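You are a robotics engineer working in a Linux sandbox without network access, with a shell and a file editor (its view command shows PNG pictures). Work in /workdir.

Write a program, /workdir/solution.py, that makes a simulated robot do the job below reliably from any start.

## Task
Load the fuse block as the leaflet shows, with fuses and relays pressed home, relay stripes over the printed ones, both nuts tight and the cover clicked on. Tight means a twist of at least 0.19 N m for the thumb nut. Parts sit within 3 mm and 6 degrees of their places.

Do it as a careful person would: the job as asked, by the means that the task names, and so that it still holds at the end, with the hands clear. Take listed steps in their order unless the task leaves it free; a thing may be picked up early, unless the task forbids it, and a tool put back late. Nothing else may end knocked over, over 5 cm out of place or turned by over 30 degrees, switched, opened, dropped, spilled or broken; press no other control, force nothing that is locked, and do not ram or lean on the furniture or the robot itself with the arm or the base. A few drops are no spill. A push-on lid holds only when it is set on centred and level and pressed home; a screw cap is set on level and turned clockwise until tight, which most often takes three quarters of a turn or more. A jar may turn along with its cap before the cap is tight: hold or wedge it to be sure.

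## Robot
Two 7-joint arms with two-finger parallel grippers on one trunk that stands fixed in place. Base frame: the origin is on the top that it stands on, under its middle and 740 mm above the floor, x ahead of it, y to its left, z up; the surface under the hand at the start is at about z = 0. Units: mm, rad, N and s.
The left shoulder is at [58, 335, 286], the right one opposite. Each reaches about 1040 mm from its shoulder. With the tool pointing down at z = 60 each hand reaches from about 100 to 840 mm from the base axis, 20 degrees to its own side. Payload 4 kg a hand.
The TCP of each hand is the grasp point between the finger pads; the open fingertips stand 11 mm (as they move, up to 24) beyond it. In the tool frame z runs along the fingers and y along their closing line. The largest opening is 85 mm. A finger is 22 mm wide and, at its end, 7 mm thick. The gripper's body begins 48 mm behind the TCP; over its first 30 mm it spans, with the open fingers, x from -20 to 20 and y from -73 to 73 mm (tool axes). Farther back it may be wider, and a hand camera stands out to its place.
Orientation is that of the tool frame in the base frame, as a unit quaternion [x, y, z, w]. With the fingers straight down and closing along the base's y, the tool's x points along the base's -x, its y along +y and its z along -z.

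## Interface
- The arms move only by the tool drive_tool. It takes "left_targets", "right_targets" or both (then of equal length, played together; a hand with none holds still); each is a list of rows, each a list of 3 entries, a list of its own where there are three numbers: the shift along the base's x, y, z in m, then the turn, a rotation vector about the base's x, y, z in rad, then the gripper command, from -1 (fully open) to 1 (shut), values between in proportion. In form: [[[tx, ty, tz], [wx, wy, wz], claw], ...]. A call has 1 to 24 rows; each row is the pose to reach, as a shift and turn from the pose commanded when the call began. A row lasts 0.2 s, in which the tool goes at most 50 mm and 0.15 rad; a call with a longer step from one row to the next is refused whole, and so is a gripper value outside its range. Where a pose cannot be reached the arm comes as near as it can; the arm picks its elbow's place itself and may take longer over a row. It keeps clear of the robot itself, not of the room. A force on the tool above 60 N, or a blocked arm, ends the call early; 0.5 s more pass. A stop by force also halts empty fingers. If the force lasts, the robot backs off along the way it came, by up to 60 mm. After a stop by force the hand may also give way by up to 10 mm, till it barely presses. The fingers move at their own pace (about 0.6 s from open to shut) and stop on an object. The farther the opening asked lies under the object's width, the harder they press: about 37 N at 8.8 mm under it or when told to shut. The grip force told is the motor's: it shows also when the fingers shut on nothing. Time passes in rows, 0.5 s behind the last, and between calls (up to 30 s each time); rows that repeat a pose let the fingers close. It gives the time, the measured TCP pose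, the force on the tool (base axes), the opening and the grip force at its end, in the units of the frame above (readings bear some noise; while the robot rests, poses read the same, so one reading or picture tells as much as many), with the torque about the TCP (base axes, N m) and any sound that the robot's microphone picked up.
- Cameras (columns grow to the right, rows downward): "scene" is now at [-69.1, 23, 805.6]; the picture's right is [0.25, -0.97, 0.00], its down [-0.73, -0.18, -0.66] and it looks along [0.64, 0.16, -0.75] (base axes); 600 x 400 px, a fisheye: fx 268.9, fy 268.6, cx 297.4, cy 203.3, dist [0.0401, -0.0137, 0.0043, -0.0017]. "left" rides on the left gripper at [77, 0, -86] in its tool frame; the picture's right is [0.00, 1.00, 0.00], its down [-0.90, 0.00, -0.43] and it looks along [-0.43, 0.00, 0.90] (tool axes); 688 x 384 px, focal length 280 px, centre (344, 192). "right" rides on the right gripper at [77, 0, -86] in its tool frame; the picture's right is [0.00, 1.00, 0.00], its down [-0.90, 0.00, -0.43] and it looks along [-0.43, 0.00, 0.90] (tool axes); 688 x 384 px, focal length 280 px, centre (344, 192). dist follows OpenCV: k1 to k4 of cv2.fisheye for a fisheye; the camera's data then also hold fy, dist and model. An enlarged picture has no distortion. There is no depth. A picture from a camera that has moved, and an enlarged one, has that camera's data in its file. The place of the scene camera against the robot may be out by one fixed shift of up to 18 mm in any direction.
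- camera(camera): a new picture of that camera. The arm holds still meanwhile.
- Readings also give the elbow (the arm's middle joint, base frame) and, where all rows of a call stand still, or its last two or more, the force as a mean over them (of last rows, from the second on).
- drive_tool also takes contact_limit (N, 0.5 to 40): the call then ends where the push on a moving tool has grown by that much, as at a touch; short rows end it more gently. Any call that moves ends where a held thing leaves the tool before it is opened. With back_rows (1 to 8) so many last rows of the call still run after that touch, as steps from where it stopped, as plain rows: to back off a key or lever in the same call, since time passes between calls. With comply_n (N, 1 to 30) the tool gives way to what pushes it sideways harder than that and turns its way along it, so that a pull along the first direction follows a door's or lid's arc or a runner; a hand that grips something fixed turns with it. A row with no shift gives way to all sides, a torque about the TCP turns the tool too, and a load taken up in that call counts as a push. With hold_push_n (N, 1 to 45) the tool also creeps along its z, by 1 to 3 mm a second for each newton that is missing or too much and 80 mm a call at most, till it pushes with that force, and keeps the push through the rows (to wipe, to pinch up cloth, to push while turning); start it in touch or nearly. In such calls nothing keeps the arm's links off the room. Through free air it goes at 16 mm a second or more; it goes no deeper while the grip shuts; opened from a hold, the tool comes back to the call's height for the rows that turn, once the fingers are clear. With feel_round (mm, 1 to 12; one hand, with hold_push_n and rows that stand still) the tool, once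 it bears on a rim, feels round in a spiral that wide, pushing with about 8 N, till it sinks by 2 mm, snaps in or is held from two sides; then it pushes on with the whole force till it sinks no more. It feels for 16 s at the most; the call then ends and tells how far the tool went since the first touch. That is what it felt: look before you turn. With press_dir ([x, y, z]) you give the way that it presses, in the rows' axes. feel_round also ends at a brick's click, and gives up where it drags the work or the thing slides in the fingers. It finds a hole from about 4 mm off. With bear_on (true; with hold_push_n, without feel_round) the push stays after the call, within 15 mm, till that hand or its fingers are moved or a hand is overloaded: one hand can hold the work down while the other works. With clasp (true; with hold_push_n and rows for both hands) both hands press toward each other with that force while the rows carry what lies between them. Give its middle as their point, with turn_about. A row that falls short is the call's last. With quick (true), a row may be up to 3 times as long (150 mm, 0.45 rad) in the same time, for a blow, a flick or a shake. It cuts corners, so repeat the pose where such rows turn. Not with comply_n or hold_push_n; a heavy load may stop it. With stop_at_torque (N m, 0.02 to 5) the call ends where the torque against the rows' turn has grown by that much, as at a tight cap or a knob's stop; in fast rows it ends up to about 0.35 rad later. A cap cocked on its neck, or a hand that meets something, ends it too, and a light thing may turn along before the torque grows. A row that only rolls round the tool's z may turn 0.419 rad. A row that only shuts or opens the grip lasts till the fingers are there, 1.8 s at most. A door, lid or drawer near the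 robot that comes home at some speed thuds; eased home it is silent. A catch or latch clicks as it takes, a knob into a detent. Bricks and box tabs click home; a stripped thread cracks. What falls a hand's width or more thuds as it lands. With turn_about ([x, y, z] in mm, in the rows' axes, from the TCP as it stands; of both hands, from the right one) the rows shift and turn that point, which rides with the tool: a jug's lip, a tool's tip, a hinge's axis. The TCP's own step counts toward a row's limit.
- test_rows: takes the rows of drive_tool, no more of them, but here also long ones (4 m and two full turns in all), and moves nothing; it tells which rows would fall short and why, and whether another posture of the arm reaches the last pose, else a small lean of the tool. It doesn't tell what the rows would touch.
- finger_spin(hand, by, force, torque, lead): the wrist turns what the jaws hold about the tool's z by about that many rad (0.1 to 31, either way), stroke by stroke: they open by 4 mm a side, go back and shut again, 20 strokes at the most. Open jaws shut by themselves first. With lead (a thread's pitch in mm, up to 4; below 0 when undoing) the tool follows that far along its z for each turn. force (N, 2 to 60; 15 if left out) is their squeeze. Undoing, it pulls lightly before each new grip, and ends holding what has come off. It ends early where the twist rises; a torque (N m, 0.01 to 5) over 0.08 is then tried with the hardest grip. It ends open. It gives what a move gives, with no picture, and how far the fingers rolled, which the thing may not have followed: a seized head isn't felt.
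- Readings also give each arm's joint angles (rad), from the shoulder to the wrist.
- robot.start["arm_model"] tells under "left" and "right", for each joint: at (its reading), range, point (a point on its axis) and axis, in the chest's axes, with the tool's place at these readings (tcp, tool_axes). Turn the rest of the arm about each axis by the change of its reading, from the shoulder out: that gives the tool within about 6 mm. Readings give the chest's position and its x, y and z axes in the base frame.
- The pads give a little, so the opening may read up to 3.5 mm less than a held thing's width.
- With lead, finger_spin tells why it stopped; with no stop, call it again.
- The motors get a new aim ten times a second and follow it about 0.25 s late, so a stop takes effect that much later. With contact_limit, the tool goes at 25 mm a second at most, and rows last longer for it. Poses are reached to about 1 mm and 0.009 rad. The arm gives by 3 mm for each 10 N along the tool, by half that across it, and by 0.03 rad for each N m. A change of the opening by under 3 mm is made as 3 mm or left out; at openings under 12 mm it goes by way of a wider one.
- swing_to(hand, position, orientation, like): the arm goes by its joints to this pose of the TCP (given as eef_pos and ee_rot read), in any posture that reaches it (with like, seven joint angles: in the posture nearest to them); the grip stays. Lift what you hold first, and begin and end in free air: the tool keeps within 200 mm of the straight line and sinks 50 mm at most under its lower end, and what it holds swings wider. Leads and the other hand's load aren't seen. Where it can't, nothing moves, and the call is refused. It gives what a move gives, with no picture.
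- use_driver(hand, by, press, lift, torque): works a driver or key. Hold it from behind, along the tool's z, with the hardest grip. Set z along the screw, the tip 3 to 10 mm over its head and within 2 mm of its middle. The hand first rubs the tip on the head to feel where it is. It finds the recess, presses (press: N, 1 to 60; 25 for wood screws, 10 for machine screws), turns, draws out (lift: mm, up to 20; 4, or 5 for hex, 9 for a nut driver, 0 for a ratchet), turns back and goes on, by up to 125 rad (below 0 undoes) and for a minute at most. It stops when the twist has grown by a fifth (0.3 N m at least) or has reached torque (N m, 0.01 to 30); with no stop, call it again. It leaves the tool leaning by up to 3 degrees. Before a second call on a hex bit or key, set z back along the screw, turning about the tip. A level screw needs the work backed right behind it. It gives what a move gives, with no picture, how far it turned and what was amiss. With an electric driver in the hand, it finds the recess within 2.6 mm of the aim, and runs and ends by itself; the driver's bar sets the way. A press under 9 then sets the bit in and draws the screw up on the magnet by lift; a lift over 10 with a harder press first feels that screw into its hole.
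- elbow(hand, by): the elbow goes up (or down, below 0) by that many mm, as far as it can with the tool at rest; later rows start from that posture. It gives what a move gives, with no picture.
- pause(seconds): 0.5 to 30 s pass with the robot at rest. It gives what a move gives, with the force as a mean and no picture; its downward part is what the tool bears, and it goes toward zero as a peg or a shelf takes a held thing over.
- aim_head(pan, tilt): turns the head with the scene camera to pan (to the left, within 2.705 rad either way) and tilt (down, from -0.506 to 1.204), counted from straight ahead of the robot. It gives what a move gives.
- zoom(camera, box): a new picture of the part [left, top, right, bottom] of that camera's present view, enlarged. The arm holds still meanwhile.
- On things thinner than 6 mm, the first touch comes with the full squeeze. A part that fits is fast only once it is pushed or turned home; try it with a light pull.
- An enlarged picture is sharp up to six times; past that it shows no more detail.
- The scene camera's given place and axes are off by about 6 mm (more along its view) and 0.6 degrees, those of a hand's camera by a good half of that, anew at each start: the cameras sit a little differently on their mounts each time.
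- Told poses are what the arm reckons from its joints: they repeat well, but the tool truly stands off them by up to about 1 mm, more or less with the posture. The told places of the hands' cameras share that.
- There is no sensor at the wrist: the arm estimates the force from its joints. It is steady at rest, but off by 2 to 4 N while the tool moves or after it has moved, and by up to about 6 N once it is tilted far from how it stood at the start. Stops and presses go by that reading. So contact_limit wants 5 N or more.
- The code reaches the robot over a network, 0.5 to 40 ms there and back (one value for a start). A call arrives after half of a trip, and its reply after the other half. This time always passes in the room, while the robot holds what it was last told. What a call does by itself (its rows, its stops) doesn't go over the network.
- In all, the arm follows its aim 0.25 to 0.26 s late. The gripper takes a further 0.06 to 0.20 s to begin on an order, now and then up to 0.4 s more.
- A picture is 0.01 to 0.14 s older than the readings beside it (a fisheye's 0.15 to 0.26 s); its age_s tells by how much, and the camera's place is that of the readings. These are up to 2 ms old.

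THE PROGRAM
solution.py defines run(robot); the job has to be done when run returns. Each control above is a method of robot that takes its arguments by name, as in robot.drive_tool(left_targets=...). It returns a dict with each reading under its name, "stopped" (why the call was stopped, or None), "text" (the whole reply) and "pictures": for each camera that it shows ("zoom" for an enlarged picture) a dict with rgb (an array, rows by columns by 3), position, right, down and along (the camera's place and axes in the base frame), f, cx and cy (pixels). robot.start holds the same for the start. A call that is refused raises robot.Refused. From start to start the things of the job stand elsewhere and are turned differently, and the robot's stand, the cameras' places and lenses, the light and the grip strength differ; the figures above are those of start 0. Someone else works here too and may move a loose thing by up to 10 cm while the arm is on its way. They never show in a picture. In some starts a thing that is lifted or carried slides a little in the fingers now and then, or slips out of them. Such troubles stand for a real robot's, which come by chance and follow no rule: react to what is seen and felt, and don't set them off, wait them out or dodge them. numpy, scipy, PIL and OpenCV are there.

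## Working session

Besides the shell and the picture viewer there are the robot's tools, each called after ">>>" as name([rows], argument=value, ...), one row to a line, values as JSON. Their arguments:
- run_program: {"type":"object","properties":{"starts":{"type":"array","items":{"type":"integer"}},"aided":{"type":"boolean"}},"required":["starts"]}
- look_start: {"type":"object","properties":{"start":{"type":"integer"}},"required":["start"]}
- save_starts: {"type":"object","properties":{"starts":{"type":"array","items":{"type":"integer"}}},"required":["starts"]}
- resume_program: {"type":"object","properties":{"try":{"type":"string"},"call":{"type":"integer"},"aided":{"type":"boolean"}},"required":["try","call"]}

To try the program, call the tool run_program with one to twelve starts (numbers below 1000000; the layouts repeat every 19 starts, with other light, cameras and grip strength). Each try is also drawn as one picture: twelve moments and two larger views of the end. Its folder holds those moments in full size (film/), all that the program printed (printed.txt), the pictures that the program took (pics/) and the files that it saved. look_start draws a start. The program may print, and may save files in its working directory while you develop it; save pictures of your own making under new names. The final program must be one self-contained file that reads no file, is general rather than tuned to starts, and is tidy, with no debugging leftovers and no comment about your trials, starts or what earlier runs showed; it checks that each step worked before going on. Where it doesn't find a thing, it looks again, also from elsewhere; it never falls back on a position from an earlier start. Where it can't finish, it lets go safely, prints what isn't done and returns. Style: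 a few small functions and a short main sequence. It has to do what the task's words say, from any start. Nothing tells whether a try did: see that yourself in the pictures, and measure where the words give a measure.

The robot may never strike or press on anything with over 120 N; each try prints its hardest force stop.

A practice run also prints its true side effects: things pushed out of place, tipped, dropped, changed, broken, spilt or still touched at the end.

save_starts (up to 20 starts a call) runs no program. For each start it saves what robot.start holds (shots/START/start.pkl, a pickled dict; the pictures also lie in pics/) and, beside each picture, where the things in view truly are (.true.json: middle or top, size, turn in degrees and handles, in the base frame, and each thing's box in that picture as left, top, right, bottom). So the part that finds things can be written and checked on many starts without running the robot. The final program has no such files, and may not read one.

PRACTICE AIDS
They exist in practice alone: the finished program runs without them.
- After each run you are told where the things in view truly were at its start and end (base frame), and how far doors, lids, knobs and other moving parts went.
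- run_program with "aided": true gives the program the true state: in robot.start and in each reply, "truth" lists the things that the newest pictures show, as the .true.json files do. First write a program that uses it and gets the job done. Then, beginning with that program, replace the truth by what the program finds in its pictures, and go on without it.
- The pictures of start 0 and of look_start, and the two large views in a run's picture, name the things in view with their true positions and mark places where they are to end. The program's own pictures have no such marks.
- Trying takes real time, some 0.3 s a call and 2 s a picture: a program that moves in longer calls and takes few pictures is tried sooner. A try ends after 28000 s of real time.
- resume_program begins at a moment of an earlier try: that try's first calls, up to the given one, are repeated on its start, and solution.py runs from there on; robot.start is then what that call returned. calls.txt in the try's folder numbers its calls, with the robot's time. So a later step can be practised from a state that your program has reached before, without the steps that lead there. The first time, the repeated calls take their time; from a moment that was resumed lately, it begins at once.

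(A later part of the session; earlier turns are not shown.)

>>> run_program(starts=[86,87,88,89,90,91,92,93,94,95,96,97])

```text
start 86: the program ran to its end; ended at 3665 s after 2010 calls; force stops 0; side effects: none; picture: runs/053_start86/film.png
truly, at the start (base frame, mm): fuse block middle [330.0, 120.0, 23.0], turned -90.0 degrees; main fuse link middle [185.0, -166.0, 8.0], turned -82.0 degrees; fuse puller middle [250.0, 23.0, 19.0], turned 180.0 degrees; yellow fuse middle [202.0, 240.0, 5.0], turned 156.0 degrees; red fuse middle [239.0, 154.0, 5.0], turned 102.0 degrees; green fuse middle [192.0, 69.0, 5.0], turned -133.0 degrees; blue fuse middle [403.0, 261.0, 5.0], turned 60.0 degrees; yellow fuse middle [529.0, 402.0, 5.0], turned -35.0 degrees; orange fuse middle [473.0, 253.0, 5.0], turned 81.0 degrees; green fuse middle [488.0, 124.0, 5.0], turned 172.0 degrees; red fuse middle [402.0, 432.0, 5.0], turned -61.0 degrees; blue fuse middle [355.0, 260.0, 5.0], turned 100.0 degrees; relay middle [141.0, -14.0, 14.0], turned 104.0 degrees; relay middle [166.0, 130.0, 14.0], turned -46.0 degrees; relay middle [471.0, -55.0, 14.0], turned 119.0 degrees; thumb nut middle [202.0, -4.0, 7.0], turned -58.0 degrees
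truly, at the end (base frame, mm): fuse block middle [324.0, 118.0, 23.0], turned -91.0 degrees; main fuse link middle [353.0, 50.0, 35.0], turned -92.0 degrees; fuse puller middle [291.0, 21.0, 25.0], turned -91.0 degrees; yellow fuse middle [296.0, 211.0, 27.0], turned 89.0 degrees; red fuse middle [295.0, 191.0, 27.0], turned -91.0 degrees; green fuse middle [294.0, 171.0, 27.0], turned -91.0 degrees; blue fuse middle [294.0, 151.0, 27.0], turned -91.0 degrees; yellow fuse middle [294.0, 131.0, 27.0], turned -91.0 degrees; orange fuse middle [293.0, 111.0, 27.0], turned -91.0 degrees; green fuse middle [293.0, 91.0, 27.0], turned -91.0 degrees; red fuse middle [292.0, 71.0, 27.0], turned 89.0 degrees; blue fuse middle [292.0, 51.0, 27.0], turned -91.0 degrees; relay middle [355.0, 165.0, 28.0], turned -91.0 degrees; relay middle [356.0, 207.0, 27.0], turned -91.0 degrees; relay middle [354.0, 123.0, 27.0], turned -92.0 degrees; thumb nut middle [352.0, 25.0, 37.0], turned -141.0 degrees
red fuse 2: stopped (left hand): the held thing left the tool; the commanded pose is now the measured one
red fuse 2: the fingers missed the part
orange fuse 6: the part does not click home
orange fuse 6: the fingers missed the part
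orange fuse 6: stopped in row 6 (right hand): the held thing left the tool; the commanded pose is now the measured one
relay 3: the part has slid too far out of the fingers
relay 3: the part is not in its seat
The fuse block is loaded.

start 87: the program ran to its end; ended at 2997 s after 1725 calls; force stops 0; side effects: none; picture: runs/053_start87/film.png
truly, at the start (base frame, mm): fuse block middle [346.0, -49.0, 23.0], turned -90.0 degrees; main fuse link middle [476.0, -248.0, 8.0], turned -87.0 degrees; fuse puller middle [413.0, -330.0, 19.0], turned -65.0 degrees; yellow fuse middle [250.0, 332.0, 5.0], turned -73.0 degrees; red fuse middle [307.0, 327.0, 5.0], turned -81.0 degrees; green fuse middle [200.0, -65.0, 5.0], turned -33.0 degrees; blue fuse middle [147.0, 0.0, 5.0], turned -150.0 degrees; yellow fuse middle [480.0, 150.0, 5.0], turned 41.0 degrees; orange fuse middle [493.0, 84.0, 5.0], turned -179.0 degrees; green fuse middle [123.0, 169.0, 5.0], turned -157.0 degrees; red fuse middle [185.0, 132.0, 5.0], turned -25.0 degrees; blue fuse middle [418.0, 346.0, 5.0], turned -96.0 degrees; relay middle [146.0, -81.0, 14.0], turned 91.0 degrees; relay middle [349.0, -386.0, 14.0], turned -74.0 degrees; relay middle [239.0, -151.0, 14.0], turned 112.0 degrees; thumb nut middle [114.0, -168.0, 7.0], turned -37.0 degrees
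truly, at the end (base frame, mm): fuse block middle [347.0, -44.0, 23.0], turned -89.0 degrees; main fuse link middle [379.0, -110.0, 35.0], turned -90.0 degrees; fuse puller middle [318.0, -143.0, 25.0], turned -90.0 degrees; yellow fuse middle [317.0, -33.0, 27.0], turned 91.0 degrees; red fuse middle [317.0, -93.0, 27.0], turned 91.0 degrees; green fuse middle [316.0, 7.0, 27.0], turned 91.0 degrees; blue fuse middle [316.0, -13.0, 27.0], turned 91.0 degrees; yellow fuse middle [315.0, 47.0, 27.0], turned -89.0 degrees; orange fuse middle [317.0, -53.0, 27.0], turned -89.0 degrees; green fuse middle [317.0, -73.0, 27.0], turned 91.0 degrees; red fuse middle [316.0, 27.0, 27.0], turned 91.0 degrees; blue fuse middle [318.0, -113.0, 27.0], turned -89.0 degrees; relay middle [376.0, 46.0, 27.0], turned -89.0 degrees; relay middle [377.0, 4.0, 28.0], turned -89.0 degrees; relay middle [377.0, -38.0, 28.0], turned -89.0 degrees; thumb nut middle [379.0, -136.0, 37.0], turned -138.0 degrees
blue fuse 9: stopped (right hand): the held thing left the tool; the commanded pose is now the measured one
blue fuse 9: the part has slid too far out of the fingers
blue fuse 9: the fingers missed the part
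relay 1: stopped (left hand): the held thing left the tool; the commanded pose is now the measured one
The fuse block is loaded.

start 88: the program ran to its end; ended at 2751 s after 1587 calls; force stops 0; side effects: none; picture: runs/053_start88/film.png
truly, at the start (base frame, mm): fuse block middle [320.0, 46.0, 23.0], turned -86.0 degrees; main fuse link middle [506.0, -254.0, 8.0], turned -17.0 degrees; yellow fuse middle [472.0, 194.0, 5.0], turned -64.0 degrees; red fuse middle [79.0, 133.0, 5.0], turned 69.0 degrees; green fuse middle [343.0, 302.0, 26.0], turned -90.0 degrees; blue fuse middle [481.0, 262.0, 5.0], turned 8.0 degrees; yellow fuse middle [172.0, 205.0, 5.0], turned -46.0 degrees; orange fuse middle [195.0, 69.0, 5.0], turned 101.0 degrees; green fuse middle [419.0, 136.0, 5.0], turned 14.0 degrees; red fuse middle [398.0, 349.0, 5.0], turned 27.0 degrees; blue fuse middle [329.0, 392.0, 5.0], turned -143.0 degrees; relay middle [169.0, -127.0, 14.0], turned 165.0 degrees; relay middle [227.0, -230.0, 14.0], turned 105.0 degrees; relay middle [318.0, -265.0, 14.0], turned -68.0 degrees; thumb nut middle [126.0, -206.0, 7.0], turned -134.0 degrees; thumb nut middle [220.0, -31.0, 7.0], turned 81.0 degrees
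truly, at the end (base frame, mm): fuse block middle [315.0, 45.0, 23.0], turned -89.0 degrees; main fuse link middle [345.0, -21.0, 35.0], turned -89.0 degrees; fuse puller middle [286.0, -54.0, 25.0], turned 91.0 degrees; yellow fuse middle [282.0, 136.0, 27.0], turned -89.0 degrees; red fuse middle [285.0, -4.0, 27.0], turned 91.0 degrees; green fuse middle [284.0, 16.0, 27.0], turned 91.0 degrees; blue fuse middle [285.0, -24.0, 27.0], turned -89.0 degrees; yellow fuse middle [284.0, 56.0, 27.0], turned 91.0 degrees; orange fuse middle [284.0, 36.0, 27.0], turned -89.0 degrees; green fuse middle [283.0, 96.0, 27.0], turned -89.0 degrees; red fuse middle [283.0, 116.0, 27.0], turned -89.0 degrees; blue fuse middle [283.0, 76.0, 27.0], turned -89.0 degrees; relay middle [345.0, 51.0, 28.0], turned -89.0 degrees; relay middle [343.0, 135.0, 27.0], turned -89.0 degrees; relay middle [344.0, 93.0, 28.0], turned -89.0 degrees; thumb nut middle [346.0, 3.0, 37.0], turned -24.0 degrees
The fuse block is loaded.

start 89: the program ran to its end; ended at 3622 s after 2057 calls; force stops 0; side effects: none; picture: runs/053_start89/film.png
truly, at the start (base frame, mm): fuse block middle [291.0, -4.0, 23.0], turned -88.0 degrees; main fuse link middle [169.0, -335.0, 8.0], turned -7.0 degrees; fuse puller middle [334.0, -244.0, 19.0], turned -162.0 degrees; yellow fuse middle [494.0, 82.0, 5.0], turned -79.0 degrees; red fuse middle [217.0, 390.0, 5.0], turned -19.0 degrees; green fuse middle [160.0, 23.0, 5.0], turned 153.0 degrees; blue fuse middle [271.0, 319.0, 5.0], turned 68.0 degrees; yellow fuse middle [354.0, 313.0, 5.0], turned 171.0 degrees; orange fuse middle [152.0, 342.0, 5.0], turned 136.0 degrees; green fuse middle [50.0, 118.0, 5.0], turned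 -121.0 degrees; red fuse middle [178.0, 184.0, 5.0], turned 143.0 degrees; blue fuse middle [487.0, 243.0, 5.0], turned -109.0 degrees; relay middle [160.0, -166.0, 14.0], turned 179.0 degrees; relay middle [487.0, -216.0, 14.0], turned -28.0 degrees; relay middle [200.0, -173.0, 14.0], turned 141.0 degrees; thumb nut middle [268.0, -257.0, 7.0], turned -155.0 degrees
truly, at the end (base frame, mm): fuse block middle [285.0, -6.0, 23.0], turned -92.0 degrees; main fuse link middle [312.0, -73.0, 35.0], turned 88.0 degrees; fuse puller middle [250.0, -103.0, 25.0], turned -92.0 degrees; yellow fuse middle [257.0, 87.0, 27.0], turned -92.0 degrees; red fuse middle [252.0, -53.0, 27.0], turned -92.0 degrees; green fuse middle [253.0, -33.0, 27.0], turned -92.0 degrees; blue fuse middle [255.0, 27.0, 27.0], turned 88.0 degrees; yellow fuse middle [254.0, 7.0, 27.0], turned 88.0 degrees; orange fuse middle [253.0, -13.0, 27.0], turned 88.0 degrees; green fuse middle [256.0, 47.0, 27.0], turned -92.0 degrees; red fuse middle [256.0, 67.0, 27.0], turned 88.0 degrees; blue fuse middle [252.0, -73.0, 27.0], turned -92.0 degrees; relay middle [318.0, 83.0, 27.0], turned -91.0 degrees; relay middle [315.0, -1.0, 28.0], turned -91.0 degrees; relay middle [316.0, 41.0, 28.0], turned -92.0 degrees; thumb nut middle [313.0, -49.0, 37.0], turned 176.0 degrees
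blue fuse 4: the fingers missed the part
yellow fuse 5: the fingers came down on something
yellow fuse 5: stopped in row 3 (left hand): the held thing left the tool; the commanded pose is now the measured one
red fuse 8: the part has slid too far out of the fingers
red fuse 8: the fingers missed the part
nut 1: stopped in row 14 (right hand): the held thing left the tool; the commanded pose is now the measured one
The fuse block is loaded.

start 90: the program ran to its end; ended at 3048 s after 1716 calls; force stops 0; side effects: none; picture: runs/053_start90/film.png
truly, at the start (base frame, mm): fuse block middle [338.0, 3.0, 23.0], turned -91.0 degrees; main fuse link middle [506.0, -257.0, 8.0], turned 135.0 degrees; fuse puller middle [252.0, -61.0, 19.0], turned -139.0 degrees; yellow fuse middle [468.0, 143.0, 5.0], turned 63.0 degrees; red fuse middle [73.0, 178.0, 5.0], turned -41.0 degrees; green fuse middle [455.0, 206.0, 5.0], turned -176.0 degrees; blue fuse middle [292.0, 161.0, 5.0], turned -17.0 degrees; yellow fuse middle [365.0, 404.0, 5.0], turned 125.0 degrees; orange fuse middle [178.0, 93.0, 5.0], turned -103.0 degrees; green fuse middle [486.0, 285.0, 5.0], turned -32.0 degrees; red fuse middle [402.0, 155.0, 5.0], turned 92.0 degrees; blue fuse middle [502.0, 210.0, 5.0], turned 8.0 degrees; relay middle [172.0, -158.0, 14.0], turned 142.0 degrees; relay middle [225.0, 1.0, 14.0], turned 173.0 degrees; relay middle [379.0, -227.0, 16.0], turned 25.0 degrees; thumb nut middle [244.0, -235.0, 7.0], turned 121.0 degrees
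truly, at the end (base frame, mm): fuse block middle [334.0, 3.0, 23.0], turned -94.0 degrees; main fuse link middle [360.0, -66.0, 35.0], turned -94.0 degrees; fuse puller middle [298.0, -93.0, 25.0], turned -94.0 degrees; yellow fuse middle [309.0, 97.0, 27.0], turned -94.0 degrees; red fuse middle [301.0, -43.0, 27.0], turned 86.0 degrees; green fuse middle [302.0, -23.0, 27.0], turned -94.0 degrees; blue fuse middle [306.0, 37.0, 27.0], turned 86.0 degrees; yellow fuse middle [304.0, 17.0, 27.0], turned -94.0 degrees; orange fuse middle [303.0, -3.0, 27.0], turned -94.0 degrees; green fuse middle [307.0, 57.0, 27.0], turned -94.0 degrees; red fuse middle [308.0, 77.0, 27.0], turned -94.0 degrees; blue fuse middle [299.0, -63.0, 27.0], turned -94.0 degrees; relay middle [365.0, 7.0, 28.0], turned -94.0 degrees; relay middle [370.0, 91.0, 27.0], turned -93.0 degrees; relay middle [367.0, 49.0, 28.0], turned -93.0 degrees; thumb nut middle [359.0, -91.0, 37.0], turned -151.0 degrees
relay 1: stopped (right hand): the held thing left the tool; the commanded pose is now the measured one
relay 1: stopped (left hand): the held thing left the tool; the commanded pose is now the measured one
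The fuse block is loaded.

start 91: the program ran to its end; ended at 3169 s after 1788 calls; force stops 0; side effects: none; picture: runs/053_start91/film.png
truly, at the start (base frame, mm): fuse block middle [198.0, 11.0, 23.0], turned -90.0 degrees; main fuse link middle [528.0, -149.0, 8.0], turned 9.0 degrees; fuse puller middle [295.0, -322.0, 19.0], turned 65.0 degrees; yellow fuse middle [127.0, 195.0, 5.0], turned 53.0 degrees; red fuse middle [310.0, 46.0, 5.0], turned -165.0 degrees; green fuse middle [361.0, 363.0, 5.0], turned 121.0 degrees; blue fuse middle [430.0, 390.0, 5.0], turned 82.0 degrees; yellow fuse middle [336.0, 102.0, 5.0], turned -179.0 degrees; orange fuse middle [463.0, 186.0, 5.0], turned -61.0 degrees; green fuse middle [336.0, -15.0, 5.0], turned 56.0 degrees; red fuse middle [167.0, 273.0, 5.0], turned -41.0 degrees; blue fuse middle [81.0, 81.0, 5.0], turned 63.0 degrees; relay middle [416.0, -93.0, 14.0], turned 147.0 degrees; relay middle [219.0, -210.0, 14.0], turned 1.0 degrees; relay middle [417.0, -304.0, 14.0], turned 117.0 degrees; thumb nut middle [289.0, -223.0, 7.0], turned 29.0 degrees
truly, at the end (base frame, mm): fuse block middle [236.0, 125.0, 23.0], turned -179.0 degrees; main fuse link middle [169.0, 95.0, 35.0], turned -179.0 degrees; fuse puller middle [137.0, 154.0, 25.0], turned 0.0 degrees; yellow fuse middle [328.0, 157.0, 27.0], turned 1.0 degrees; red fuse middle [308.0, 157.0, 27.0], turned -179.0 degrees; green fuse middle [288.0, 156.0, 27.0], turned -179.0 degrees; blue fuse middle [268.0, 156.0, 27.0], turned -179.0 degrees; yellow fuse middle [248.0, 156.0, 27.0], turned -179.0 degrees; orange fuse middle [228.0, 156.0, 27.0], turned -179.0 degrees; green fuse middle [208.0, 155.0, 27.0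], turned 1.0 degrees; red fuse middle [188.0, 155.0, 27.0], turned 1.0 degrees; blue fuse middle [168.0, 155.0, 27.0], turned 1.0 degrees; relay middle [242.0, 95.0, 28.0], turned -179.0 degrees; relay middle [284.0, 96.0, 28.0], turned -179.0 degrees; relay middle [326.0, 96.0, 27.0], turned -179.0 degrees; thumb nut middle [194.0, 94.0, 37.0], turned 87.0 degrees
relay 1: the part does not click home
main link: the fingers missed the part
The fuse block is loaded.

start 92: the program ran to its end; ended at 2864 s after 1644 calls; force stops 0; side effects: none; picture: runs/053_start92/film.png
truly, at the start (base frame, mm): fuse block middle [345.0, 6.0, 23.0], turned -92.0 degrees; main fuse link middle [395.0, -290.0, 8.0], turned -137.0 degrees; fuse puller middle [148.0, -186.0, 19.0], turned -16.0 degrees; yellow fuse middle [486.0, 166.0, 5.0], turned 105.0 degrees; red fuse middle [136.0, 175.0, 5.0], turned 175.0 degrees; green fuse middle [428.0, 377.0, 5.0], turned 105.0 degrees; blue fuse middle [475.0, 262.0, 5.0], turned 26.0 degrees; yellow fuse middle [197.0, 149.0, 5.0], turned 76.0 degrees; orange fuse middle [254.0, 328.0, 5.0], turned 161.0 degrees; green fuse middle [155.0, 323.0, 5.0], turned 35.0 degrees; red fuse middle [168.0, -30.0, 5.0], turned 139.0 degrees; blue fuse middle [328.0, 349.0, 5.0], turned 88.0 degrees; relay middle [129.0, -86.0, 14.0], turned -178.0 degrees; relay middle [179.0, 84.0, 14.0], turned -102.0 degrees; relay middle [484.0, -167.0, 14.0], turned 127.0 degrees; thumb nut middle [168.0, -92.0, 7.0], turned 29.0 degrees
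truly, at the end (base frame, mm): fuse block middle [344.0, -3.0, 23.0], turned -94.0 degrees; main fuse link middle [370.0, -71.0, 35.0], turned -94.0 degrees; fuse puller middle [307.0, -99.0, 25.0], turned 86.0 degrees; yellow fuse middle [319.0, 91.0, 27.0], turned -94.0 degrees; red fuse middle [318.0, 71.0, 27.0], turned 86.0 degrees; green fuse middle [316.0, 51.0, 27.0], turned -94.0 degrees; blue fuse middle [309.0, -69.0, 27.0], turned -94.0 degrees; yellow fuse middle [314.0, 11.0, 27.0], turned 86.0 degrees; orange fuse middle [313.0, -9.0, 27.0], turned 86.0 degrees; green fuse middle [311.0, -29.0, 27.0], turned 86.0 degrees; red fuse middle [310.0, -49.0, 27.0], turned 86.0 degrees; blue fuse middle [315.0, 31.0, 27.0], turned -94.0 degrees; relay middle [374.0, 1.0, 28.0], turned -93.0 degrees; relay middle [377.0, 43.0, 28.0], turned -94.0 degrees; relay middle [379.0, 85.0, 27.0], turned -93.0 degrees; thumb nut middle [368.0, -97.0, 37.0], turned -91.0 degrees
blue fuse 9: the part is no longer there
The fuse block is loaded.

start 93: the program ran to its end; ended at 3313 s after 1873 calls; force stops 0; side effects: none; picture: runs/053_start93/film.png
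truly, at the start (base frame, mm): fuse block middle [323.0, 141.0, 23.0], turned -91.0 degrees; main fuse link middle [273.0, -163.0, 8.0], turned 82.0 degrees; yellow fuse middle [374.0, 441.0, 5.0], turned -158.0 degrees; red fuse middle [220.0, 64.0, 5.0], turned 59.0 degrees; green fuse middle [568.0, 301.0, 5.0], turned -46.0 degrees; blue fuse middle [243.0, 453.0, 5.0], turned -161.0 degrees; yellow fuse middle [191.0, 341.0, 5.0], turned -92.0 degrees; orange fuse middle [467.0, 283.0, 5.0], turned -76.0 degrees; green fuse middle [130.0, 67.0, 5.0], turned 135.0 degrees; red fuse middle [140.0, 247.0, 5.0], turned 99.0 degrees; blue fuse middle [558.0, 244.0, 5.0], turned -84.0 degrees; relay middle [294.0, -28.0, 14.0], turned -175.0 degrees; relay middle [214.0, 194.0, 14.0], turned 156.0 degrees; relay middle [407.0, -156.0, 14.0], turned 162.0 degrees; thumb nut middle [100.0, 144.0, 7.0], turned 130.0 degrees; thumb nut middle [367.0, -209.0, 7.0], turned -65.0 degrees
truly, at the end (base frame, mm): fuse block middle [322.0, 139.0, 23.0], turned -92.0 degrees; main fuse link middle [350.0, 72.0, 35.0], turned -92.0 degrees; fuse puller middle [288.0, 42.0, 25.0], turned -93.0 degrees; yellow fuse middle [294.0, 232.0, 27.0], turned -92.0 degrees; red fuse middle [293.0, 212.0, 27.0], turned -92.0 degrees; green fuse middle [293.0, 192.0, 27.0], turned -92.0 degrees; blue fuse middle [289.0, 72.0, 27.0], turned -92.0 degrees; yellow fuse middle [291.0, 152.0, 27.0], turned 88.0 degrees; orange fuse middle [291.0, 132.0, 27.0], turned -92.0 degrees; green fuse middle [290.0, 112.0, 27.0], turned -92.0 degrees; red fuse middle [290.0, 92.0, 27.0], turned -92.0 degrees; blue fuse middle [292.0, 172.0, 27.0], turned -92.0 degrees; relay middle [353.0, 186.0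, 28.0], turned -92.0 degrees; relay middle [355.0, 228.0, 27.0], turned -91.0 degrees; relay middle [352.0, 144.0, 27.0], turned -92.0 degrees; thumb nut middle [350.0, 96.0, 37.0], turned 74.0 degrees
red fuse 8: stopped (left hand): the held thing left the tool; the commanded pose is now the measured one
The fuse block is loaded.

start 94: the program ran to its end; ended at 3493 s after 1988 calls; force stops 0; side effects: none; picture: runs/053_start94/film.png
truly, at the start (base frame, mm): fuse block middle [295.0, -49.0, 23.0], turned -92.0 degrees; fuse puller middle [243.0, 115.0, 19.0], turned -61.0 degrees; yellow fuse middle [290.0, 310.0, 5.0], turned -169.0 degrees; red fuse middle [94.0, 105.0, 5.0], turned 177.0 degrees; green fuse middle [411.0, 283.0, 5.0], turned -89.0 degrees; blue fuse middle [16.0, 201.0, 5.0], turned -121.0 degrees; yellow fuse middle [406.0, 108.0, 5.0], turned 89.0 degrees; orange fuse middle [154.0, 175.0, 5.0], turned 102.0 degrees; green fuse middle [131.0, -24.0, 5.0], turned 83.0 degrees; red fuse middle [478.0, 231.0, 5.0], turned -76.0 degrees; blue fuse middle [438.0, 172.0, 5.0], turned -168.0 degrees; relay middle [195.0, 65.0, 14.0], turned -62.0 degrees; relay middle [136.0, -211.0, 14.0], turned 166.0 degrees; relay middle [192.0, -277.0, 14.0], turned 139.0 degrees; thumb nut middle [117.0, -108.0, 7.0], turned 23.0 degrees; thumb nut middle [260.0, -368.0, 7.0], turned 152.0 degrees
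truly, at the end (base frame, mm): fuse block middle [292.0, -54.0, 23.0], turned -92.0 degrees; main fuse link middle [320.0, -122.0, 35.0], turned 86.0 degrees; fuse puller middle [258.0, -151.0, 25.0], turned -92.0 degrees; yellow fuse middle [262.0, -41.0, 27.0], turned 88.0 degrees; red fuse middle [264.0, 19.0, 28.0], turned 88.0 degrees; green fuse middle [264.0, -1.0, 27.0], turned -92.0 degrees; blue fuse middle [262.0, -21.0, 27.0], turned 88.0 degrees; yellow fuse middle [265.0, 39.0, 27.0], turned -92.0 degrees; orange fuse middle [262.0, -61.0, 27.0], turned 88.0 degrees; green fuse middle [261.0, -81.0, 27.0], turned 88.0 degrees; red fuse middle [260.0, -101.0, 27.0], turned -92.0 degrees; blue fuse middle [260.0, -121.0, 27.0], turned -92.0 degrees; relay middle [325.0, 35.0, 27.0], turned -91.0 degrees; relay middle [324.0, -7.0, 27.0], turned -90.0 degrees; relay middle [323.0, -49.0, 28.0], turned -91.0 degrees; thumb nut middle [319.0, -147.0, 37.0], turned -48.0 degrees
blue fuse 4: stopped (left hand): the held thing left the tool; the commanded pose is now the measured one
orange fuse 6: stopped (left hand): the held thing left the tool; the commanded pose is now the measured one
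main link: the fingers came down on something
The fuse block is loaded.

start 95: the program ran to its end; ended at 3063 s after 1740 calls; force stops 0; side effects: none; picture: runs/053_start95/film.png
truly, at the start (base frame, mm): fuse block middle [329.0, 52.0, 23.0], turned 91.0 degrees; main fuse link middle [446.0, -266.0, 8.0], turned 30.0 degrees; yellow fuse middle [222.0, -29.0, 5.0], turned 156.0 degrees; red fuse middle [64.0, 109.0, 5.0], turned 162.0 degrees; green fuse middle [186.0, 418.0, 5.0], turned -39.0 degrees; blue fuse middle [389.0, 447.0, 5.0], turned 63.0 degrees; yellow fuse middle [463.0, 266.0, 5.0], turned -34.0 degrees; orange fuse middle [407.0, 66.0, 5.0], turned 13.0 degrees; green fuse middle [438.0, 171.0, 5.0], turned -6.0 degrees; red fuse middle [163.0, 126.0, 5.0], turned -83.0 degrees; blue fuse middle [126.0, 280.0, 5.0], turned 42.0 degrees; relay middle [289.0, -298.0, 14.0], turned -2.0 degrees; relay middle [480.0, -164.0, 14.0], turned -128.0 degrees; relay middle [199.0, 91.0, 14.0], turned -101.0 degrees; thumb nut middle [149.0, -5.0, 7.0], turned 159.0 degrees; thumb nut middle [189.0, 60.0, 7.0], turned -172.0 degrees
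truly, at the end (base frame, mm): fuse block middle [330.0, 59.0, 23.0], turned 91.0 degrees; main fuse link middle [298.0, 124.0, 35.0], turned 92.0 degrees; fuse puller middle [358.0, 158.0, 25.0], turned 91.0 degrees; yellow fuse middle [364.0, -32.0, 27.0], turned 91.0 degrees; red fuse middle [363.0, -12.0, 27.0], turned 91.0 degrees; green fuse middle [361.0, 88.0, 27.0], turned 91.0 degrees; blue fuse middle [362.0, 28.0, 27.0], turned -89.0 degrees; yellow fuse middle [361.0, 48.0, 27.0], turned -89.0 degrees; orange fuse middle [361.0, 68.0, 27.0], turned -89.0 degrees; green fuse middle [363.0, 8.0, 27.0], turned -89.0 degrees; red fuse middle [360.0, 108.0, 27.0], turned 91.0 degrees; blue fuse middle [359.0, 128.0, 27.0], turned -89.0 degrees; relay middle [300.0, 52.0, 28.0], turned 92.0 degrees; relay middle [302.0, -32.0, 27.0], turned 92.0 degrees; relay middle [301.0, 10.0, 28.0], turned 92.0 degrees; thumb nut middle [298.0, 150.0, 37.0], turned -152.0 degrees
red fuse 2: the fingers came down on something
green fuse 7: the part is no longer there
The fuse block is loaded.

start 96: the program ran to its end; ended at 2895 s after 1675 calls; force stops 0; side effects: none; picture: runs/053_start96/film.png
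truly, at the start (base frame, mm): fuse block middle [323.0, -55.0, 23.0], turned -88.0 degrees; main fuse link middle [345.0, -286.0, 8.0], turned -161.0 degrees; fuse puller middle [474.0, -247.0, 19.0], turned 60.0 degrees; yellow fuse middle [254.0, 303.0, 5.0], turned 122.0 degrees; red fuse middle [122.0, 162.0, 5.0], turned 165.0 degrees; green fuse middle [185.0, 1.0, 5.0], turned -8.0 degrees; blue fuse middle [496.0, 240.0, 5.0], turned -37.0 degrees; yellow fuse middle [179.0, 59.0, 5.0], turned -162.0 degrees; orange fuse middle [450.0, 305.0, 5.0], turned 56.0 degrees; green fuse middle [480.0, 178.0, 5.0], turned 104.0 degrees; red fuse middle [106.0, 29.0, 5.0], turned -168.0 degrees; blue fuse middle [326.0, 307.0, 5.0], turned -112.0 degrees; relay middle [265.0, -280.0, 14.0], turned 58.0 degrees; relay middle [171.0, -345.0, 14.0], turned 159.0 degrees; relay middle [342.0, -383.0, 14.0], turned 22.0 degrees; thumb nut middle [491.0, -111.0, 7.0], turned 77.0 degrees
truly, at the end (base frame, mm): fuse block middle [322.0, -57.0, 23.0], turned -89.0 degrees; main fuse link middle [353.0, -124.0, 35.0], turned -90.0 degrees; fuse puller middle [292.0, -156.0, 25.0], turned 91.0 degrees; yellow fuse middle [289.0, 34.0, 27.0], turned 91.0 degrees; red fuse middle [290.0, 14.0, 27.0], turned 91.0 degrees; green fuse middle [292.0, -86.0, 27.0], turned 91.0 degrees; blue fuse middle [290.0, -26.0, 27.0], turned -89.0 degrees; yellow fuse middle [290.0, -46.0, 27.0], turned -89.0 degrees; orange fuse middle [291.0, -66.0, 27.0], turned -89.0 degrees; green fuse middle [290.0, -6.0, 27.0], turned -89.0 degrees; red fuse middle [292.0, -106.0, 27.0], turned 91.0 degrees; blue fuse middle [292.0, -126.0, 27.0], turned 91.0 degrees; relay middle [350.0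, 34.0, 27.0], turned -88.0 degrees; relay middle [351.0, -9.0, 28.0], turned -89.0 degrees; relay middle [352.0, -51.0, 28.0], turned -89.0 degrees; thumb nut middle [353.0, -98.0, 37.0], turned -22.0 degrees
The fuse block is loaded.

start 97: the program ran to its end; ended at 3910 s after 2170 calls; force stops 0; side effects: none; picture: runs/053_start97/film.png
truly, at the start (base frame, mm): fuse block middle [330.0, 20.0, 23.0], turned -90.0 degrees; main fuse link middle [237.0, -264.0, 8.0], turned -160.0 degrees; fuse puller middle [324.0, -331.0, 19.0], turned 20.0 degrees; yellow fuse middle [169.0, 50.0, 5.0], turned -1.0 degrees; red fuse middle [498.0, 287.0, 5.0], turned -118.0 degrees; green fuse middle [392.0, 364.0, 5.0], turned -81.0 degrees; blue fuse middle [166.0, 296.0, 5.0], turned -172.0 degrees; yellow fuse middle [415.0, 66.0, 5.0], turned -1.0 degrees; orange fuse middle [232.0, 54.0, 5.0], turned -83.0 degrees; green fuse middle [94.0, 65.0, 5.0], turned 109.0 degrees; red fuse middle [216.0, -43.0, 5.0], turned 39.0 degrees; blue fuse middle [126.0, 229.0, 5.0], turned 36.0 degrees; relay middle [145.0, -48.0, 14.0], turned -42.0 degrees; relay middle [193.0, -200.0, 14.0], turned -87.0 degrees; relay middle [123.0, -258.0, 19.0], turned -82.0 degrees; thumb nut middle [127.0, -229.0, 7.0], turned 1.0 degrees
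truly, at the end (base frame, mm): fuse block middle [330.0, 18.0, 23.0], turned -90.0 degrees; main fuse link middle [360.0, -50.0, 35.0], turned 90.0 degrees; yellow fuse middle [299.0, 110.0, 27.0], turned -90.0 degrees; red fuse middle [299.0, 90.0, 27.0], turned -90.0 degrees; green fuse middle [299.0, 70.0, 27.0], turned -90.0 degrees; blue fuse middle [299.0, -50.0, 27.0], turned -90.0 degrees; yellow fuse middle [299.0, 30.0, 27.0], turned -90.0 degrees; orange fuse middle [299.0, 10.0, 27.0], turned -90.0 degrees; green fuse middle [299.0, -10.0, 27.0], turned 90.0 degrees; red fuse middle [299.0, -30.0, 27.0], turned 90.0 degrees; blue fuse middle [299.0, 50.0, 27.0], turned 90.0 degrees; relay middle [359.0, 66.0, 28.0], turned -90.0 degrees; relay middle [359.0, 108.0, 27.0], turned -90.0 degrees; relay middle [360.0, 24.0, 28.0], turned -90.0 degrees; thumb nut middle [360.0, -74.0, 37.0], turned -5.0 degrees; thumb nut middle [360.0, -24.0, 37.0], turned -4.0 degrees
The fuse block is loaded.
```

```bash
cd /workdir; grep -n 'PLAN relay 1' runs/053_start91/log.txt; awk '/PLAN relay 1/{f=1} /PLAN relay 2/{f=0} f' runs/053_start91/log.txt | cut -c1-220 | head -80
```

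```text
158:[596|1045] PLAN relay 1 right w 27.7 m 6 z [ 0.04 -0.03 -1.  ] landing None
[596|1045] PLAN relay 1 right w 27.7 m 6 z [ 0.04 -0.03 -1.  ] landing None
[599|1051] pick d066 q 0.62 at [ 420.2 -309.6   14. ] up [1. 0. 0.] 1 [ 1.   -0.02  0.04]
[612|1080] in hand d067 q 0.63 at [ 498.6 -279.2  137.7] up [1. 0. 0.] [-1.4 -1.3 -0.   0.1 -1.5  0.2]
[615|1084] take [-0.42  0.29 -0.14]
[623|1099] block d068 q 0.83 [-0.3 -1.   0.6  0.3 -0.2 -0.2]
[623|1099] in hand d069 q 0.57 at [225.2  98.6  80. ] up [0. 0. 1.] [-0.  -0.6 -3.4  0.2  0.1  0.3]
[626|1106]   call left drive_tool stopped in row 11 (left hand): CONTACT
[629|1109] touch 9.46 [-0.15  0.08  9.46] [1.4 0.7 0.5]
[630|1109] block d070 q 0.86 [ 0.1 -0.2 -0.4  0.2 -0.2 -0. ]
[630|1109] in hand d071 q 0.65 at [224.7  99.3  44.9] up [0. 0. 1.] [-0.5 -0.2 -0.   0.3 -0.4  0.1]
[633|1112]   call left drive_tool stopped in row 5 (left hand): CONTACT
[636|1115] touch 11.11 [ 0.58 -0.58 11.11] [-0.1  0.   1.2]
[637|1132]   call left drive_tool the left tool went since the first touch: [-5.9, 9.8, -4.8]
[637|1132] felt [-5.52  9.12  6.21] [-1.  -6.8  8.5]
[643|1137]   step 1.5 [ 0.2 -2.5 -4.3] [ 0.2 -9.  28.6] [ -2.45   1.48 -11.4 ] 0
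[644|1138]   step -1.5 [ 0.2 -2.8 -4.5] [ 1.1 -6.6 26.2] [ -2.6   -0.22 -11.1 ] 0
[645|1139]   step -3 [ 0.  -3.7 -5.7] [ 2.1 -4.9 26. ] [ -2.5  -2.4 -12. ] 0
[647|1141]   step 3 [ 0.  -3.1 -6.4] [ -1.7 -13.6  25. ] [ -2.34   3.66 -12.9 ] 0
[649|1143] pressed 0 [-5.22  5.52 -0.39] [-0.6 -7.2  8.5]
[649|1143] PRINT relay 1: the part does not click home
[653|1154]   call left drive_tool stopped in row 7 (left hand): CONTACT
[661|1165] find 0.17
[661|1165] survey d072 [ 232.7  127.     0.    -0.    -0.  -178.7] cpu 65.79
[665|1181] block d073 q 0.87 [ 0.4 -0.1 -0.2 -0.  -0.  -0.2]
[665|1181] seated d074 q 0.57 at [324.6  99.5  39.7] up [0. 0. 1.] [-1.  -0.4  5.9  0.8 -3.  -0.8]
[672|1190]   call left drive_tool heard: snap
[673|1190] pressed 1 [-0.68  0.26  1.45] [0.4 0.1 0.1]
[681|1201] find 0.83
[681|1201] survey d075 [ 233.   126.9    0.    -0.    -0.  -178.8] cpu 68.32
[686|1212] spots
[686|1212] spots 589@213,-210 380@427,-95 -29@402,-467 -54@150,164 -95@310,-465 -207@244,-395
[694|1232] examine d076 q 0.71 at [ 211.5 -210.1   13.8] up [1. 0. 0.] 530.35 0.793646 True
```

View /workdir/runs/053_start91/film.png

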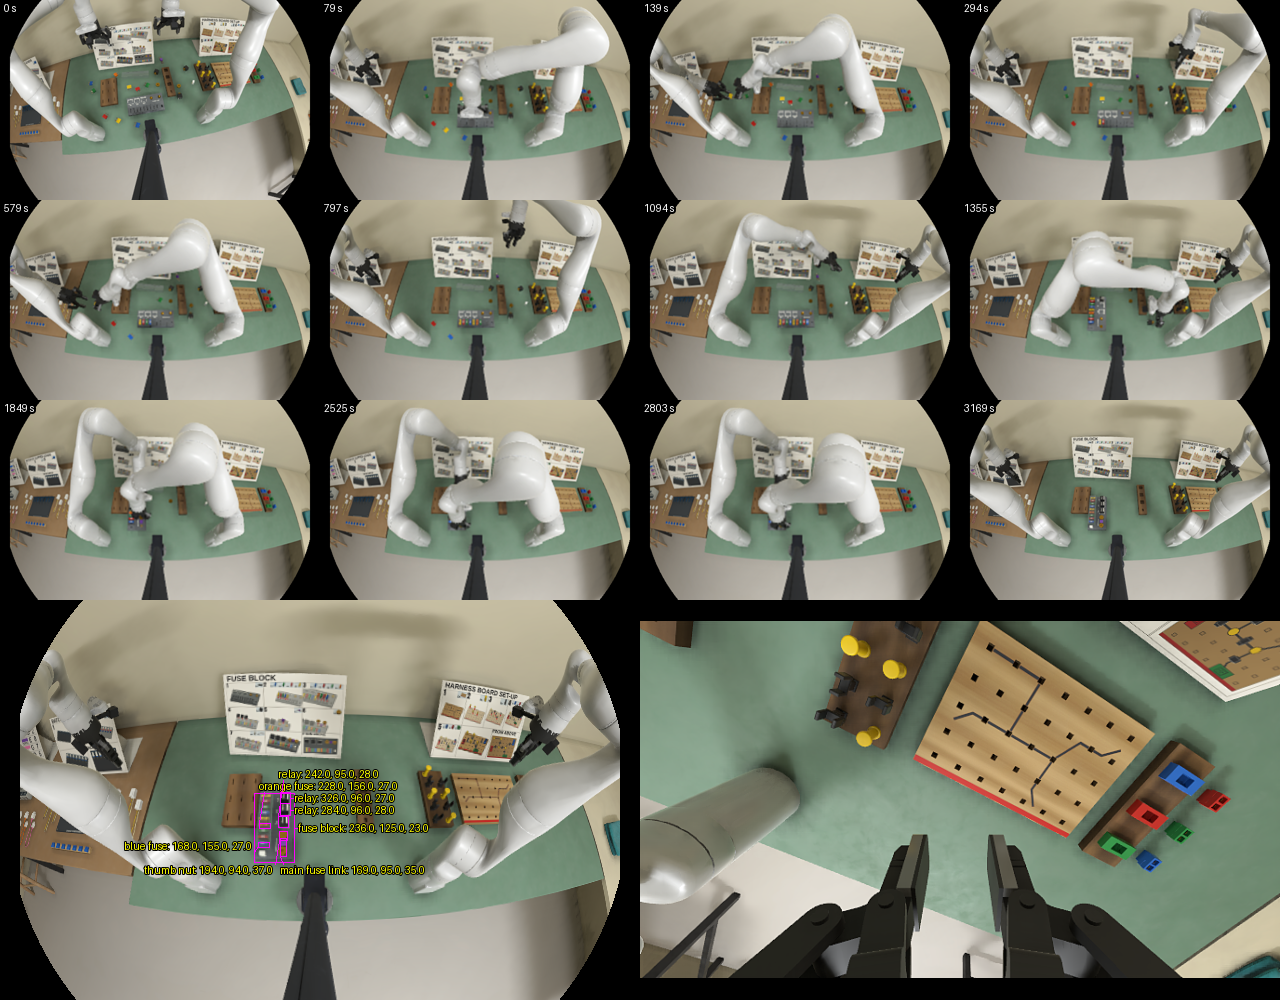

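```bash
cd /workdir && for f in runs/04[4-9]_*/log.txt runs/05[03]_*/log.txt; do grep -n -B9 -A7 -E 'does not click home|stuck half|does not go in|lies in the way' $f | grep -E 'touch|felt|pressed|PRINT|survey|seated' | cut -c1-110 | sed "s|^|$(basename $(dirname $f)) |" ; done | head -120
```

```text
047_start52 506:[1863|3099] PRINT relay 2: something lies in the way
047_start52 508-[1875|3125] survey d229 [310.3 -52.6   0.    0.    0.    2.6] cpu 211.57
047_start52 514-[1904|3191] survey d232 [311.4 -52.8   0.    0.    0.    2.6] cpu 215.83
047_start52 523:[1939|3257] PRINT relay 2: something lies in the way
047_start52 525-[1952|3277] survey d238 [310.8 -52.6   0.    0.    0.    3.2] cpu 222.93
047_start52 533:[1981|3335] PRINT relay 2: something lies in the way
047_start52 535-[1993|3354] survey d243 [310.7 -52.8   0.    0.    0.    3. ] cpu 227.83
047_start52 589-[2182|3681] survey d271 [313.  -51.9   0.    0.    0.    3.8] cpu 264.49
047_start52 597:[2205|3725] PRINT relay 3: something lies in the way
047_start52 599-[2217|3743] survey d276 [313.1 -52.7   0.    0.    0.    4. ] cpu 269.22
048_start67 535-[1859|2875] survey d315 [328.1 143.7   0.   -0.   -0.  -92.3] cpu 329.88
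048_start67 544:[1894|2949] PRINT yellow fuse 5: something lies in the way
048_start67 547-[1907|2976] survey d321 [328.1 143.7   0.   -0.   -0.  -92.4] cpu 332.94
048_start67 549-[1911|2982] seated d323 q 0.29 at [298.1 157.1  30.6] up [0. 0. 1.] [-0.  -0.  -2.6  0.  -0.  -0. ]
048_start67 550-[1911|2982] PRINT yellow fuse 5: the part is not in its seat
048_start67 911-[3038|4599] survey d505 [328.1 147.5   0.   -0.   -0.  -93.3] cpu 477.89
048_start67 920:[3079|4674] PRINT green fuse 7: something lies in the way
048_start67 923-[3092|4698] survey d511 [328.1 147.6   0.   -0.   -0.  -93.4] cpu 480.06
048_start67 925-[3096|4707] seated d513 q 0.55 at [294.4 119.9  33.2] up [0. 0. 1.] [-0.  -0.  -0.1 -0.  -0.   0. ]
048_start67 978-[3246|4967] touch 9.54 [ 0.25 -0.85  9.54] [ 1.2 -0.4  1.3]
048_start67 982-[3253|4974] touch 14.95 [ 0.19 -0.08 15.05] [ 1.6 -1.8  2.2]
048_start67 983-[3254|4991]   call right drive_tool the right tool went since the first touch: [-1.2, 1.3, -0.1]
048_start67 984-[3254|4991] felt [-1.31  1.32 15.05] [ 0.7 -0.4  7.8]
048_start67 985:[3255|4992] PRINT red fuse 8: the part does not go in
048_start67 988-[3268|5018] survey d539 [328.1 147.7   0.   -0.   -0.  -93.4] cpu 489.64
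048_start67 990-[3272|5026] seated d541 q 0.39 at [293.5 100.5  35.1] up [0. 0. 1.] [ 0.  -0.   1.7 -0.   0.   0. ]
048_start67 991-[3272|5026] PRINT red fuse 8: the part is not in its seat
048_start67 1084-[3509|5457] touch 12.09 [-0.39  0.85 12.09] [0.8 0.4 2. ]
048_start67 1088-[3517|5464] touch 12.03 [ 0.84  0.27 12.23] [ 1.6 -0.1  1.1]
048_start67 1089-[3518|5482]   call right drive_tool the right tool went since the first touch: [-1.8, 3.2, -0.3]
048_start67 1090-[3518|5482] felt [-0.76  3.67 11.33] [-0.6 -0.4  8.8]
048_start67 1091:[3519|5483] PRINT red fuse 8: the part does not go in
048_start67 1093-[3532|5508] survey d583 [328.1 147.7   0.   -0.   -0.  -93.4] cpu 507.09
048_start67 1095-[3536|5516] seated d585 q 0.35 at [293.3 100.3  34.4] up [0. 0. 1.] [ 0.   0.   1.3 -0.   0.   0. ]
048_start67 1096-[3536|5516] PRINT red fuse 8: the part is not in its seat
048_start67 1098-[3543|5525] survey d586 [328.3 147.8   0.   -0.   -0.  -93.4] cpu 508.44
049_start58 317-[1018|1668] PRINT main link: DROPPED rim at 15.8
049_start58 319-[1026|1677] survey d144 [317.1 -55.7   0.    0.    0.  -88.8] cpu 95.93
049_start58 321-[1030|1684] seated d146 q 0.45 at [ 348.7 -124.9   42.2] up [0. 0. 1.] [ 1.8  0.4  5.7 -0.3 10.3 -0.2]
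049_start58 322:[1033|1689] PRINT main link: the part is stuck half way
049_start58 324-[1044|1707] survey d147 [317.4 -55.8   0.    0.    0.  -88.8] cpu 97.58
049_start63 145-[488|849] survey d065 [338.1  13.2   0.   -0.   -0.  -94.9] cpu 30.24
049_start63 147-[492|857] seated d067 q 0.69 at [307.    7.2  39.8] up [0. 0. 1.] [-0.   0.   6.4 -0.  -0.  -0. ]
049_start63 152-[513|878] pressed 0 [-0.31  0.1  -6.12] [0.  0.9 0.8]
049_start63 153:[513|878] PRINT orange fuse 6: the part does not click home
049_start63 155-[525|901] survey d068 [338.1  13.2   0.   -0.   -0.  -94.9] cpu 31.85
049_start63 241-[831|1452] survey d109 [334.2  11.2   0.   -0.   -0.  -95.1] cpu 48.16
049_start63 243-[835|1460] seated d111 q 0.6 at [370.7  92.6  39.7] up [0. 0. 1.] [ 4.   0.1  5.7  0.5 10.   0.3]
049_start63 248-[858|1482] pressed 0 [ -0.1   -1.23 -14.34] [-1.9 -0.2  1.8]
049_start63 249:[858|1482] PRINT relay 1: the part does not click home
049_start63 251-[870|1506] survey d112 [334.3  11.2   0.   -0.   -0.  -95.2] cpu 50.08
049_start63 287-[995|1731] survey d129 [334.6  11.2   0.   -0.   -0.  -95.2] cpu 65.43
049_start63 289-[999|1746] seated d131 q 0.89 at [367.8  56.5  42. ] up [0. 0. 1.] [-0.  -0.1  7.   0.  -0.  -0. ]
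049_start63 294-[1022|1768] pressed 0 [ -0.63   0.01 -15.46] [-0.7 -1.6  2.4]
049_start63 295:[1022|1768] PRINT relay 2: the part does not click home
049_start63 297-[1034|1790] survey d132 [334.5  11.3   0.   -0.   -0.  -95.1] cpu 67.02
049_start63 338-[1164|2034] PRINT main link: DROPPED rim at 16.1
049_start63 340-[1172|2043] survey d153 [334.   10.6   0.   -0.   -0.  -95.2] cpu 79.44
049_start63 342-[1176|2051] seated d155 q 0.59 at [358.6 -60.7  42.6] up [0. 0. 1.] [ 1.   0.8  5.7  0.6 12.1 -0.8]
049_start63 343:[1179|2056] PRINT main link: the part is stuck half way
049_start63 345-[1192|2077] survey d156 [334.2  10.6   0.   -0.   -0.  -95.2] cpu 81.12
049_start63 934-[3207|5062] touch 9.86 [0.24 2.44 4.86] [2.9 0.4 1.6]
049_start63 936-[3210|5064] seated d623 q 0.62 at [297.1 -74.7  41.1] up [0. 0. 1.] [ -3.7   0.5   5.9   0.1 -13.4  -0. ]
049_start63 937:[3213|5069] PRINT fuse puller: the part is stuck half way
049_start63 939-[3226|5094] survey d624 [334.   10.5   0.   -0.   -0.  -95.2] cpu 381.11
049_start67 650-[2164|3507] touch 5.37 [0.09 0.28 3.47] [-1.  -3.1  0.7]
049_start67 655-[2176|3518] pressed 0 [ 0.09 -0.32  2.67] [-1.  -2.3  0.9]
049_start67 656:[2176|3518] PRINT cover: the part does not click home
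049_start67 658-[2189|3545] survey d379 [329.9 113.5   0.    0.    0.  -88.4] cpu 222.25
049_start67 660-[2193|3552] seated d381 q 0.24 at [299.3 125.4  38.2] up [0. 0. 1.] [-0.   0.   3.1 -0.   0.  -0. ]
049_start67 661-[2193|3552] PRINT cover: the part is not in its seat
049_start67 663-[2200|3561] survey d382 [329.9 113.5   0.    0.    0.  -88.4] cpu 223.95
049_start71 101-[352|627] survey d045 [335.8   2.1   0.   -0.   -0.  -90.3] cpu 22.37
049_start71 103-[356|635] seated d047 q 0.59 at [306.2  23.2  37.4] up [0. 0. 1.] [ -4.3   0.1   4.7   0.  -19.9  -0.1]
049_start71 108-[373|652] pressed 0 [0.1  1.39 4.29] [-0.3  0.2  3.9]
049_start71 109:[373|652] PRINT yellow fuse 5: the part does not click home
049_start71 111-[385|676] survey d048 [335.9   1.9   0.   -0.   -0.  -90.3] cpu 23.78
049_start71 179-[619|1062] survey d078 [334.2   1.4   0.   -0.   -0.  -90.9] cpu 35.16
049_start71 181-[623|1071] seated d080 q 0.54 at [301.6 -46.1  34.7] up [0. 0. 1.] [-0.  -0.   1.2 -0.  -0.   0. ]
049_start71 186-[639|1088] pressed 0 [-0.15 -0.11  2.21] [-0.8  0.9  3.2]
049_start71 187:[639|1088] PRINT red fuse 8: the part does not click home
049_start71 189-[652|1112] survey d081 [334.2   1.4   0.   -0.   -0.  -90.8] cpu 36.64
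049_start71 337-[1110|1863] PRINT fuse puller: DROPPED rim at 12.8
049_start71 339-[1118|1872] survey d155 [333.5   1.3   0.   -0.   -0.  -90.7] cpu 73.65
049_start71 341-[1122|1880] seated d157 q 0.56 at [301.5 -79.2  38.5] up [0. 0. 1.] [ -2.8  -0.1   5.6   0.1 -27.   -0.1]
049_start71 342:[1125|1885] PRINT fuse puller: the part is stuck half way
049_start71 344-[1137|1908] survey d158 [333.4   1.4   0.   -0.   -0.  -90.6] cpu 75.88
050_start80 210-[737|1312] survey d096 [304.8 -59.5   0.    0.    0.  -88.2] cpu 43.25
050_start80 212-[741|1326] seated d098 q 0.47 at [332.2  18.5  38.6] up [0. 0. 1.] [ 8.8  1.5  4.6 -0.1 17.8  0.7]
050_start80 217-[758|1344] pressed 0 [-0.11  0.4   5.65] [-0.8  0.6  1.3]
050_start80 218:[758|1344] PRINT relay 1: the part does not click home
050_start80 220-[770|1366] survey d099 [304.7 -59.5   0.    0.    0.  -88.2] cpu 44.74
050_start81 238-[804|1375] survey d110 [ 288.8 -140.2    0.     0.     0.     1.6] cpu 54.98
050_start81 240-[808|1385] seated d112 q 0.59 at [ 197.5 -110.2   41.2] up [0. 0. 1.] [ 1.1  0.1  6.  -1.1  5.2 -0.3]
050_start81 245-[830|1408] pressed 0 [ -0.55  -0.03 -12.01] [-0.1 -0.1  1.8]
050_start81 246:[830|1408] PRINT relay 1: the part does not click home
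050_start81 248-[843|1428] survey d113 [233.1 -81.5   0.    0.    0.    1. ] cpu 56.81
050_start81 265-[907|1562] touch 39.1 [ 0.82 -0.8  39.1 ] [-1.6  1.1  3.5]
050_start81 266:[907|1562] PRINT relay 1: something lies in the way
050_start81 269-[919|1590] survey d123 [233.2 -81.5   0.    0.    0.    1. ] cpu 66.79
050_start83 248-[884|1479] touch 15.06 [ 1.18  0.07 -0.74] [ 0.6 -1.7  2. ]
050_start83 250-[887|1481] seated d119 q 0.54 at [ 358.7 -112.1   42.4] up [0. 0. 1.] [-3.   0.6  5.6  0.2 -6.1  0.1]
050_start83 251:[890|1486] PRINT main link: the part is stuck half way
050_start83 254-[902|1510] survey d120 [330.5 -48.8   0.   -0.   -0.  -92.1] cpu 49.86
050_start83 481-[1769|3041] touch 7.14 [0.46 0.2  4.54] [2.3 0.1 0.9]
050_start83 486-[1782|3053] pressed 0 [0.66 0.1  4.44] [0.7 0.6 1.1]
050_start83 487:[1782|3053] PRINT cover: the part does not click home
050_start83 490-[1795|3080] survey d200 [332.1 -52.8   0.   -0.   -0.  -94.2] cpu 79.99
050_start83 492-[1799|3088] seated d202 q 0.26 at [301.2 -38.8  38.5] up [0. 0. 1.] [-0.   0.   3.4 -0.   0.   0. ]
050_start83 493-[1799|3088] PRINT cover: the part is not in its seat
053_start86 139-[557|1021] touch 5.67 [ 0.54 -0.37  1.87] [2.7 0.1 0.6]
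053_start86 144-[570|1033] pressed 0 [ 0.34 -0.67  1.07] [ 2.1 -1.4  3. ]
053_start86 145:[570|1033] PRINT orange fuse 6: the part does not click home
053_start86 147-[583|1058] survey d060 [326.  120.5   0.   -0.   -0.  -90. ] cpu 46.26
053_start86 149-[587|1067] seated d062 q 0.45 at [294. 113.  35.] up [0. 0. 1.] [ 0.  -0.   1.9  0.   0.   0. ]
053_start86 150-[590|1072] PRINT orange fuse 6: the fingers missed the part
053_start86 152-[598|1082] survey d063 [326.  120.5   0.   -0.   -0.  -90. ] cpu 48.47
053_start91 169-[636|1115] touch 11.11 [ 0.58 -0.58 11.11] [-0.1  0.   1.2]
053_start91 170-[637|1132]   call left drive_tool the left tool went since the first touch: [-5.9, 9.8, -4.8]
053_start91 171-[637|1132] felt [-5.52  9.12  6.21] [-1.  -6.8  8.5]
```

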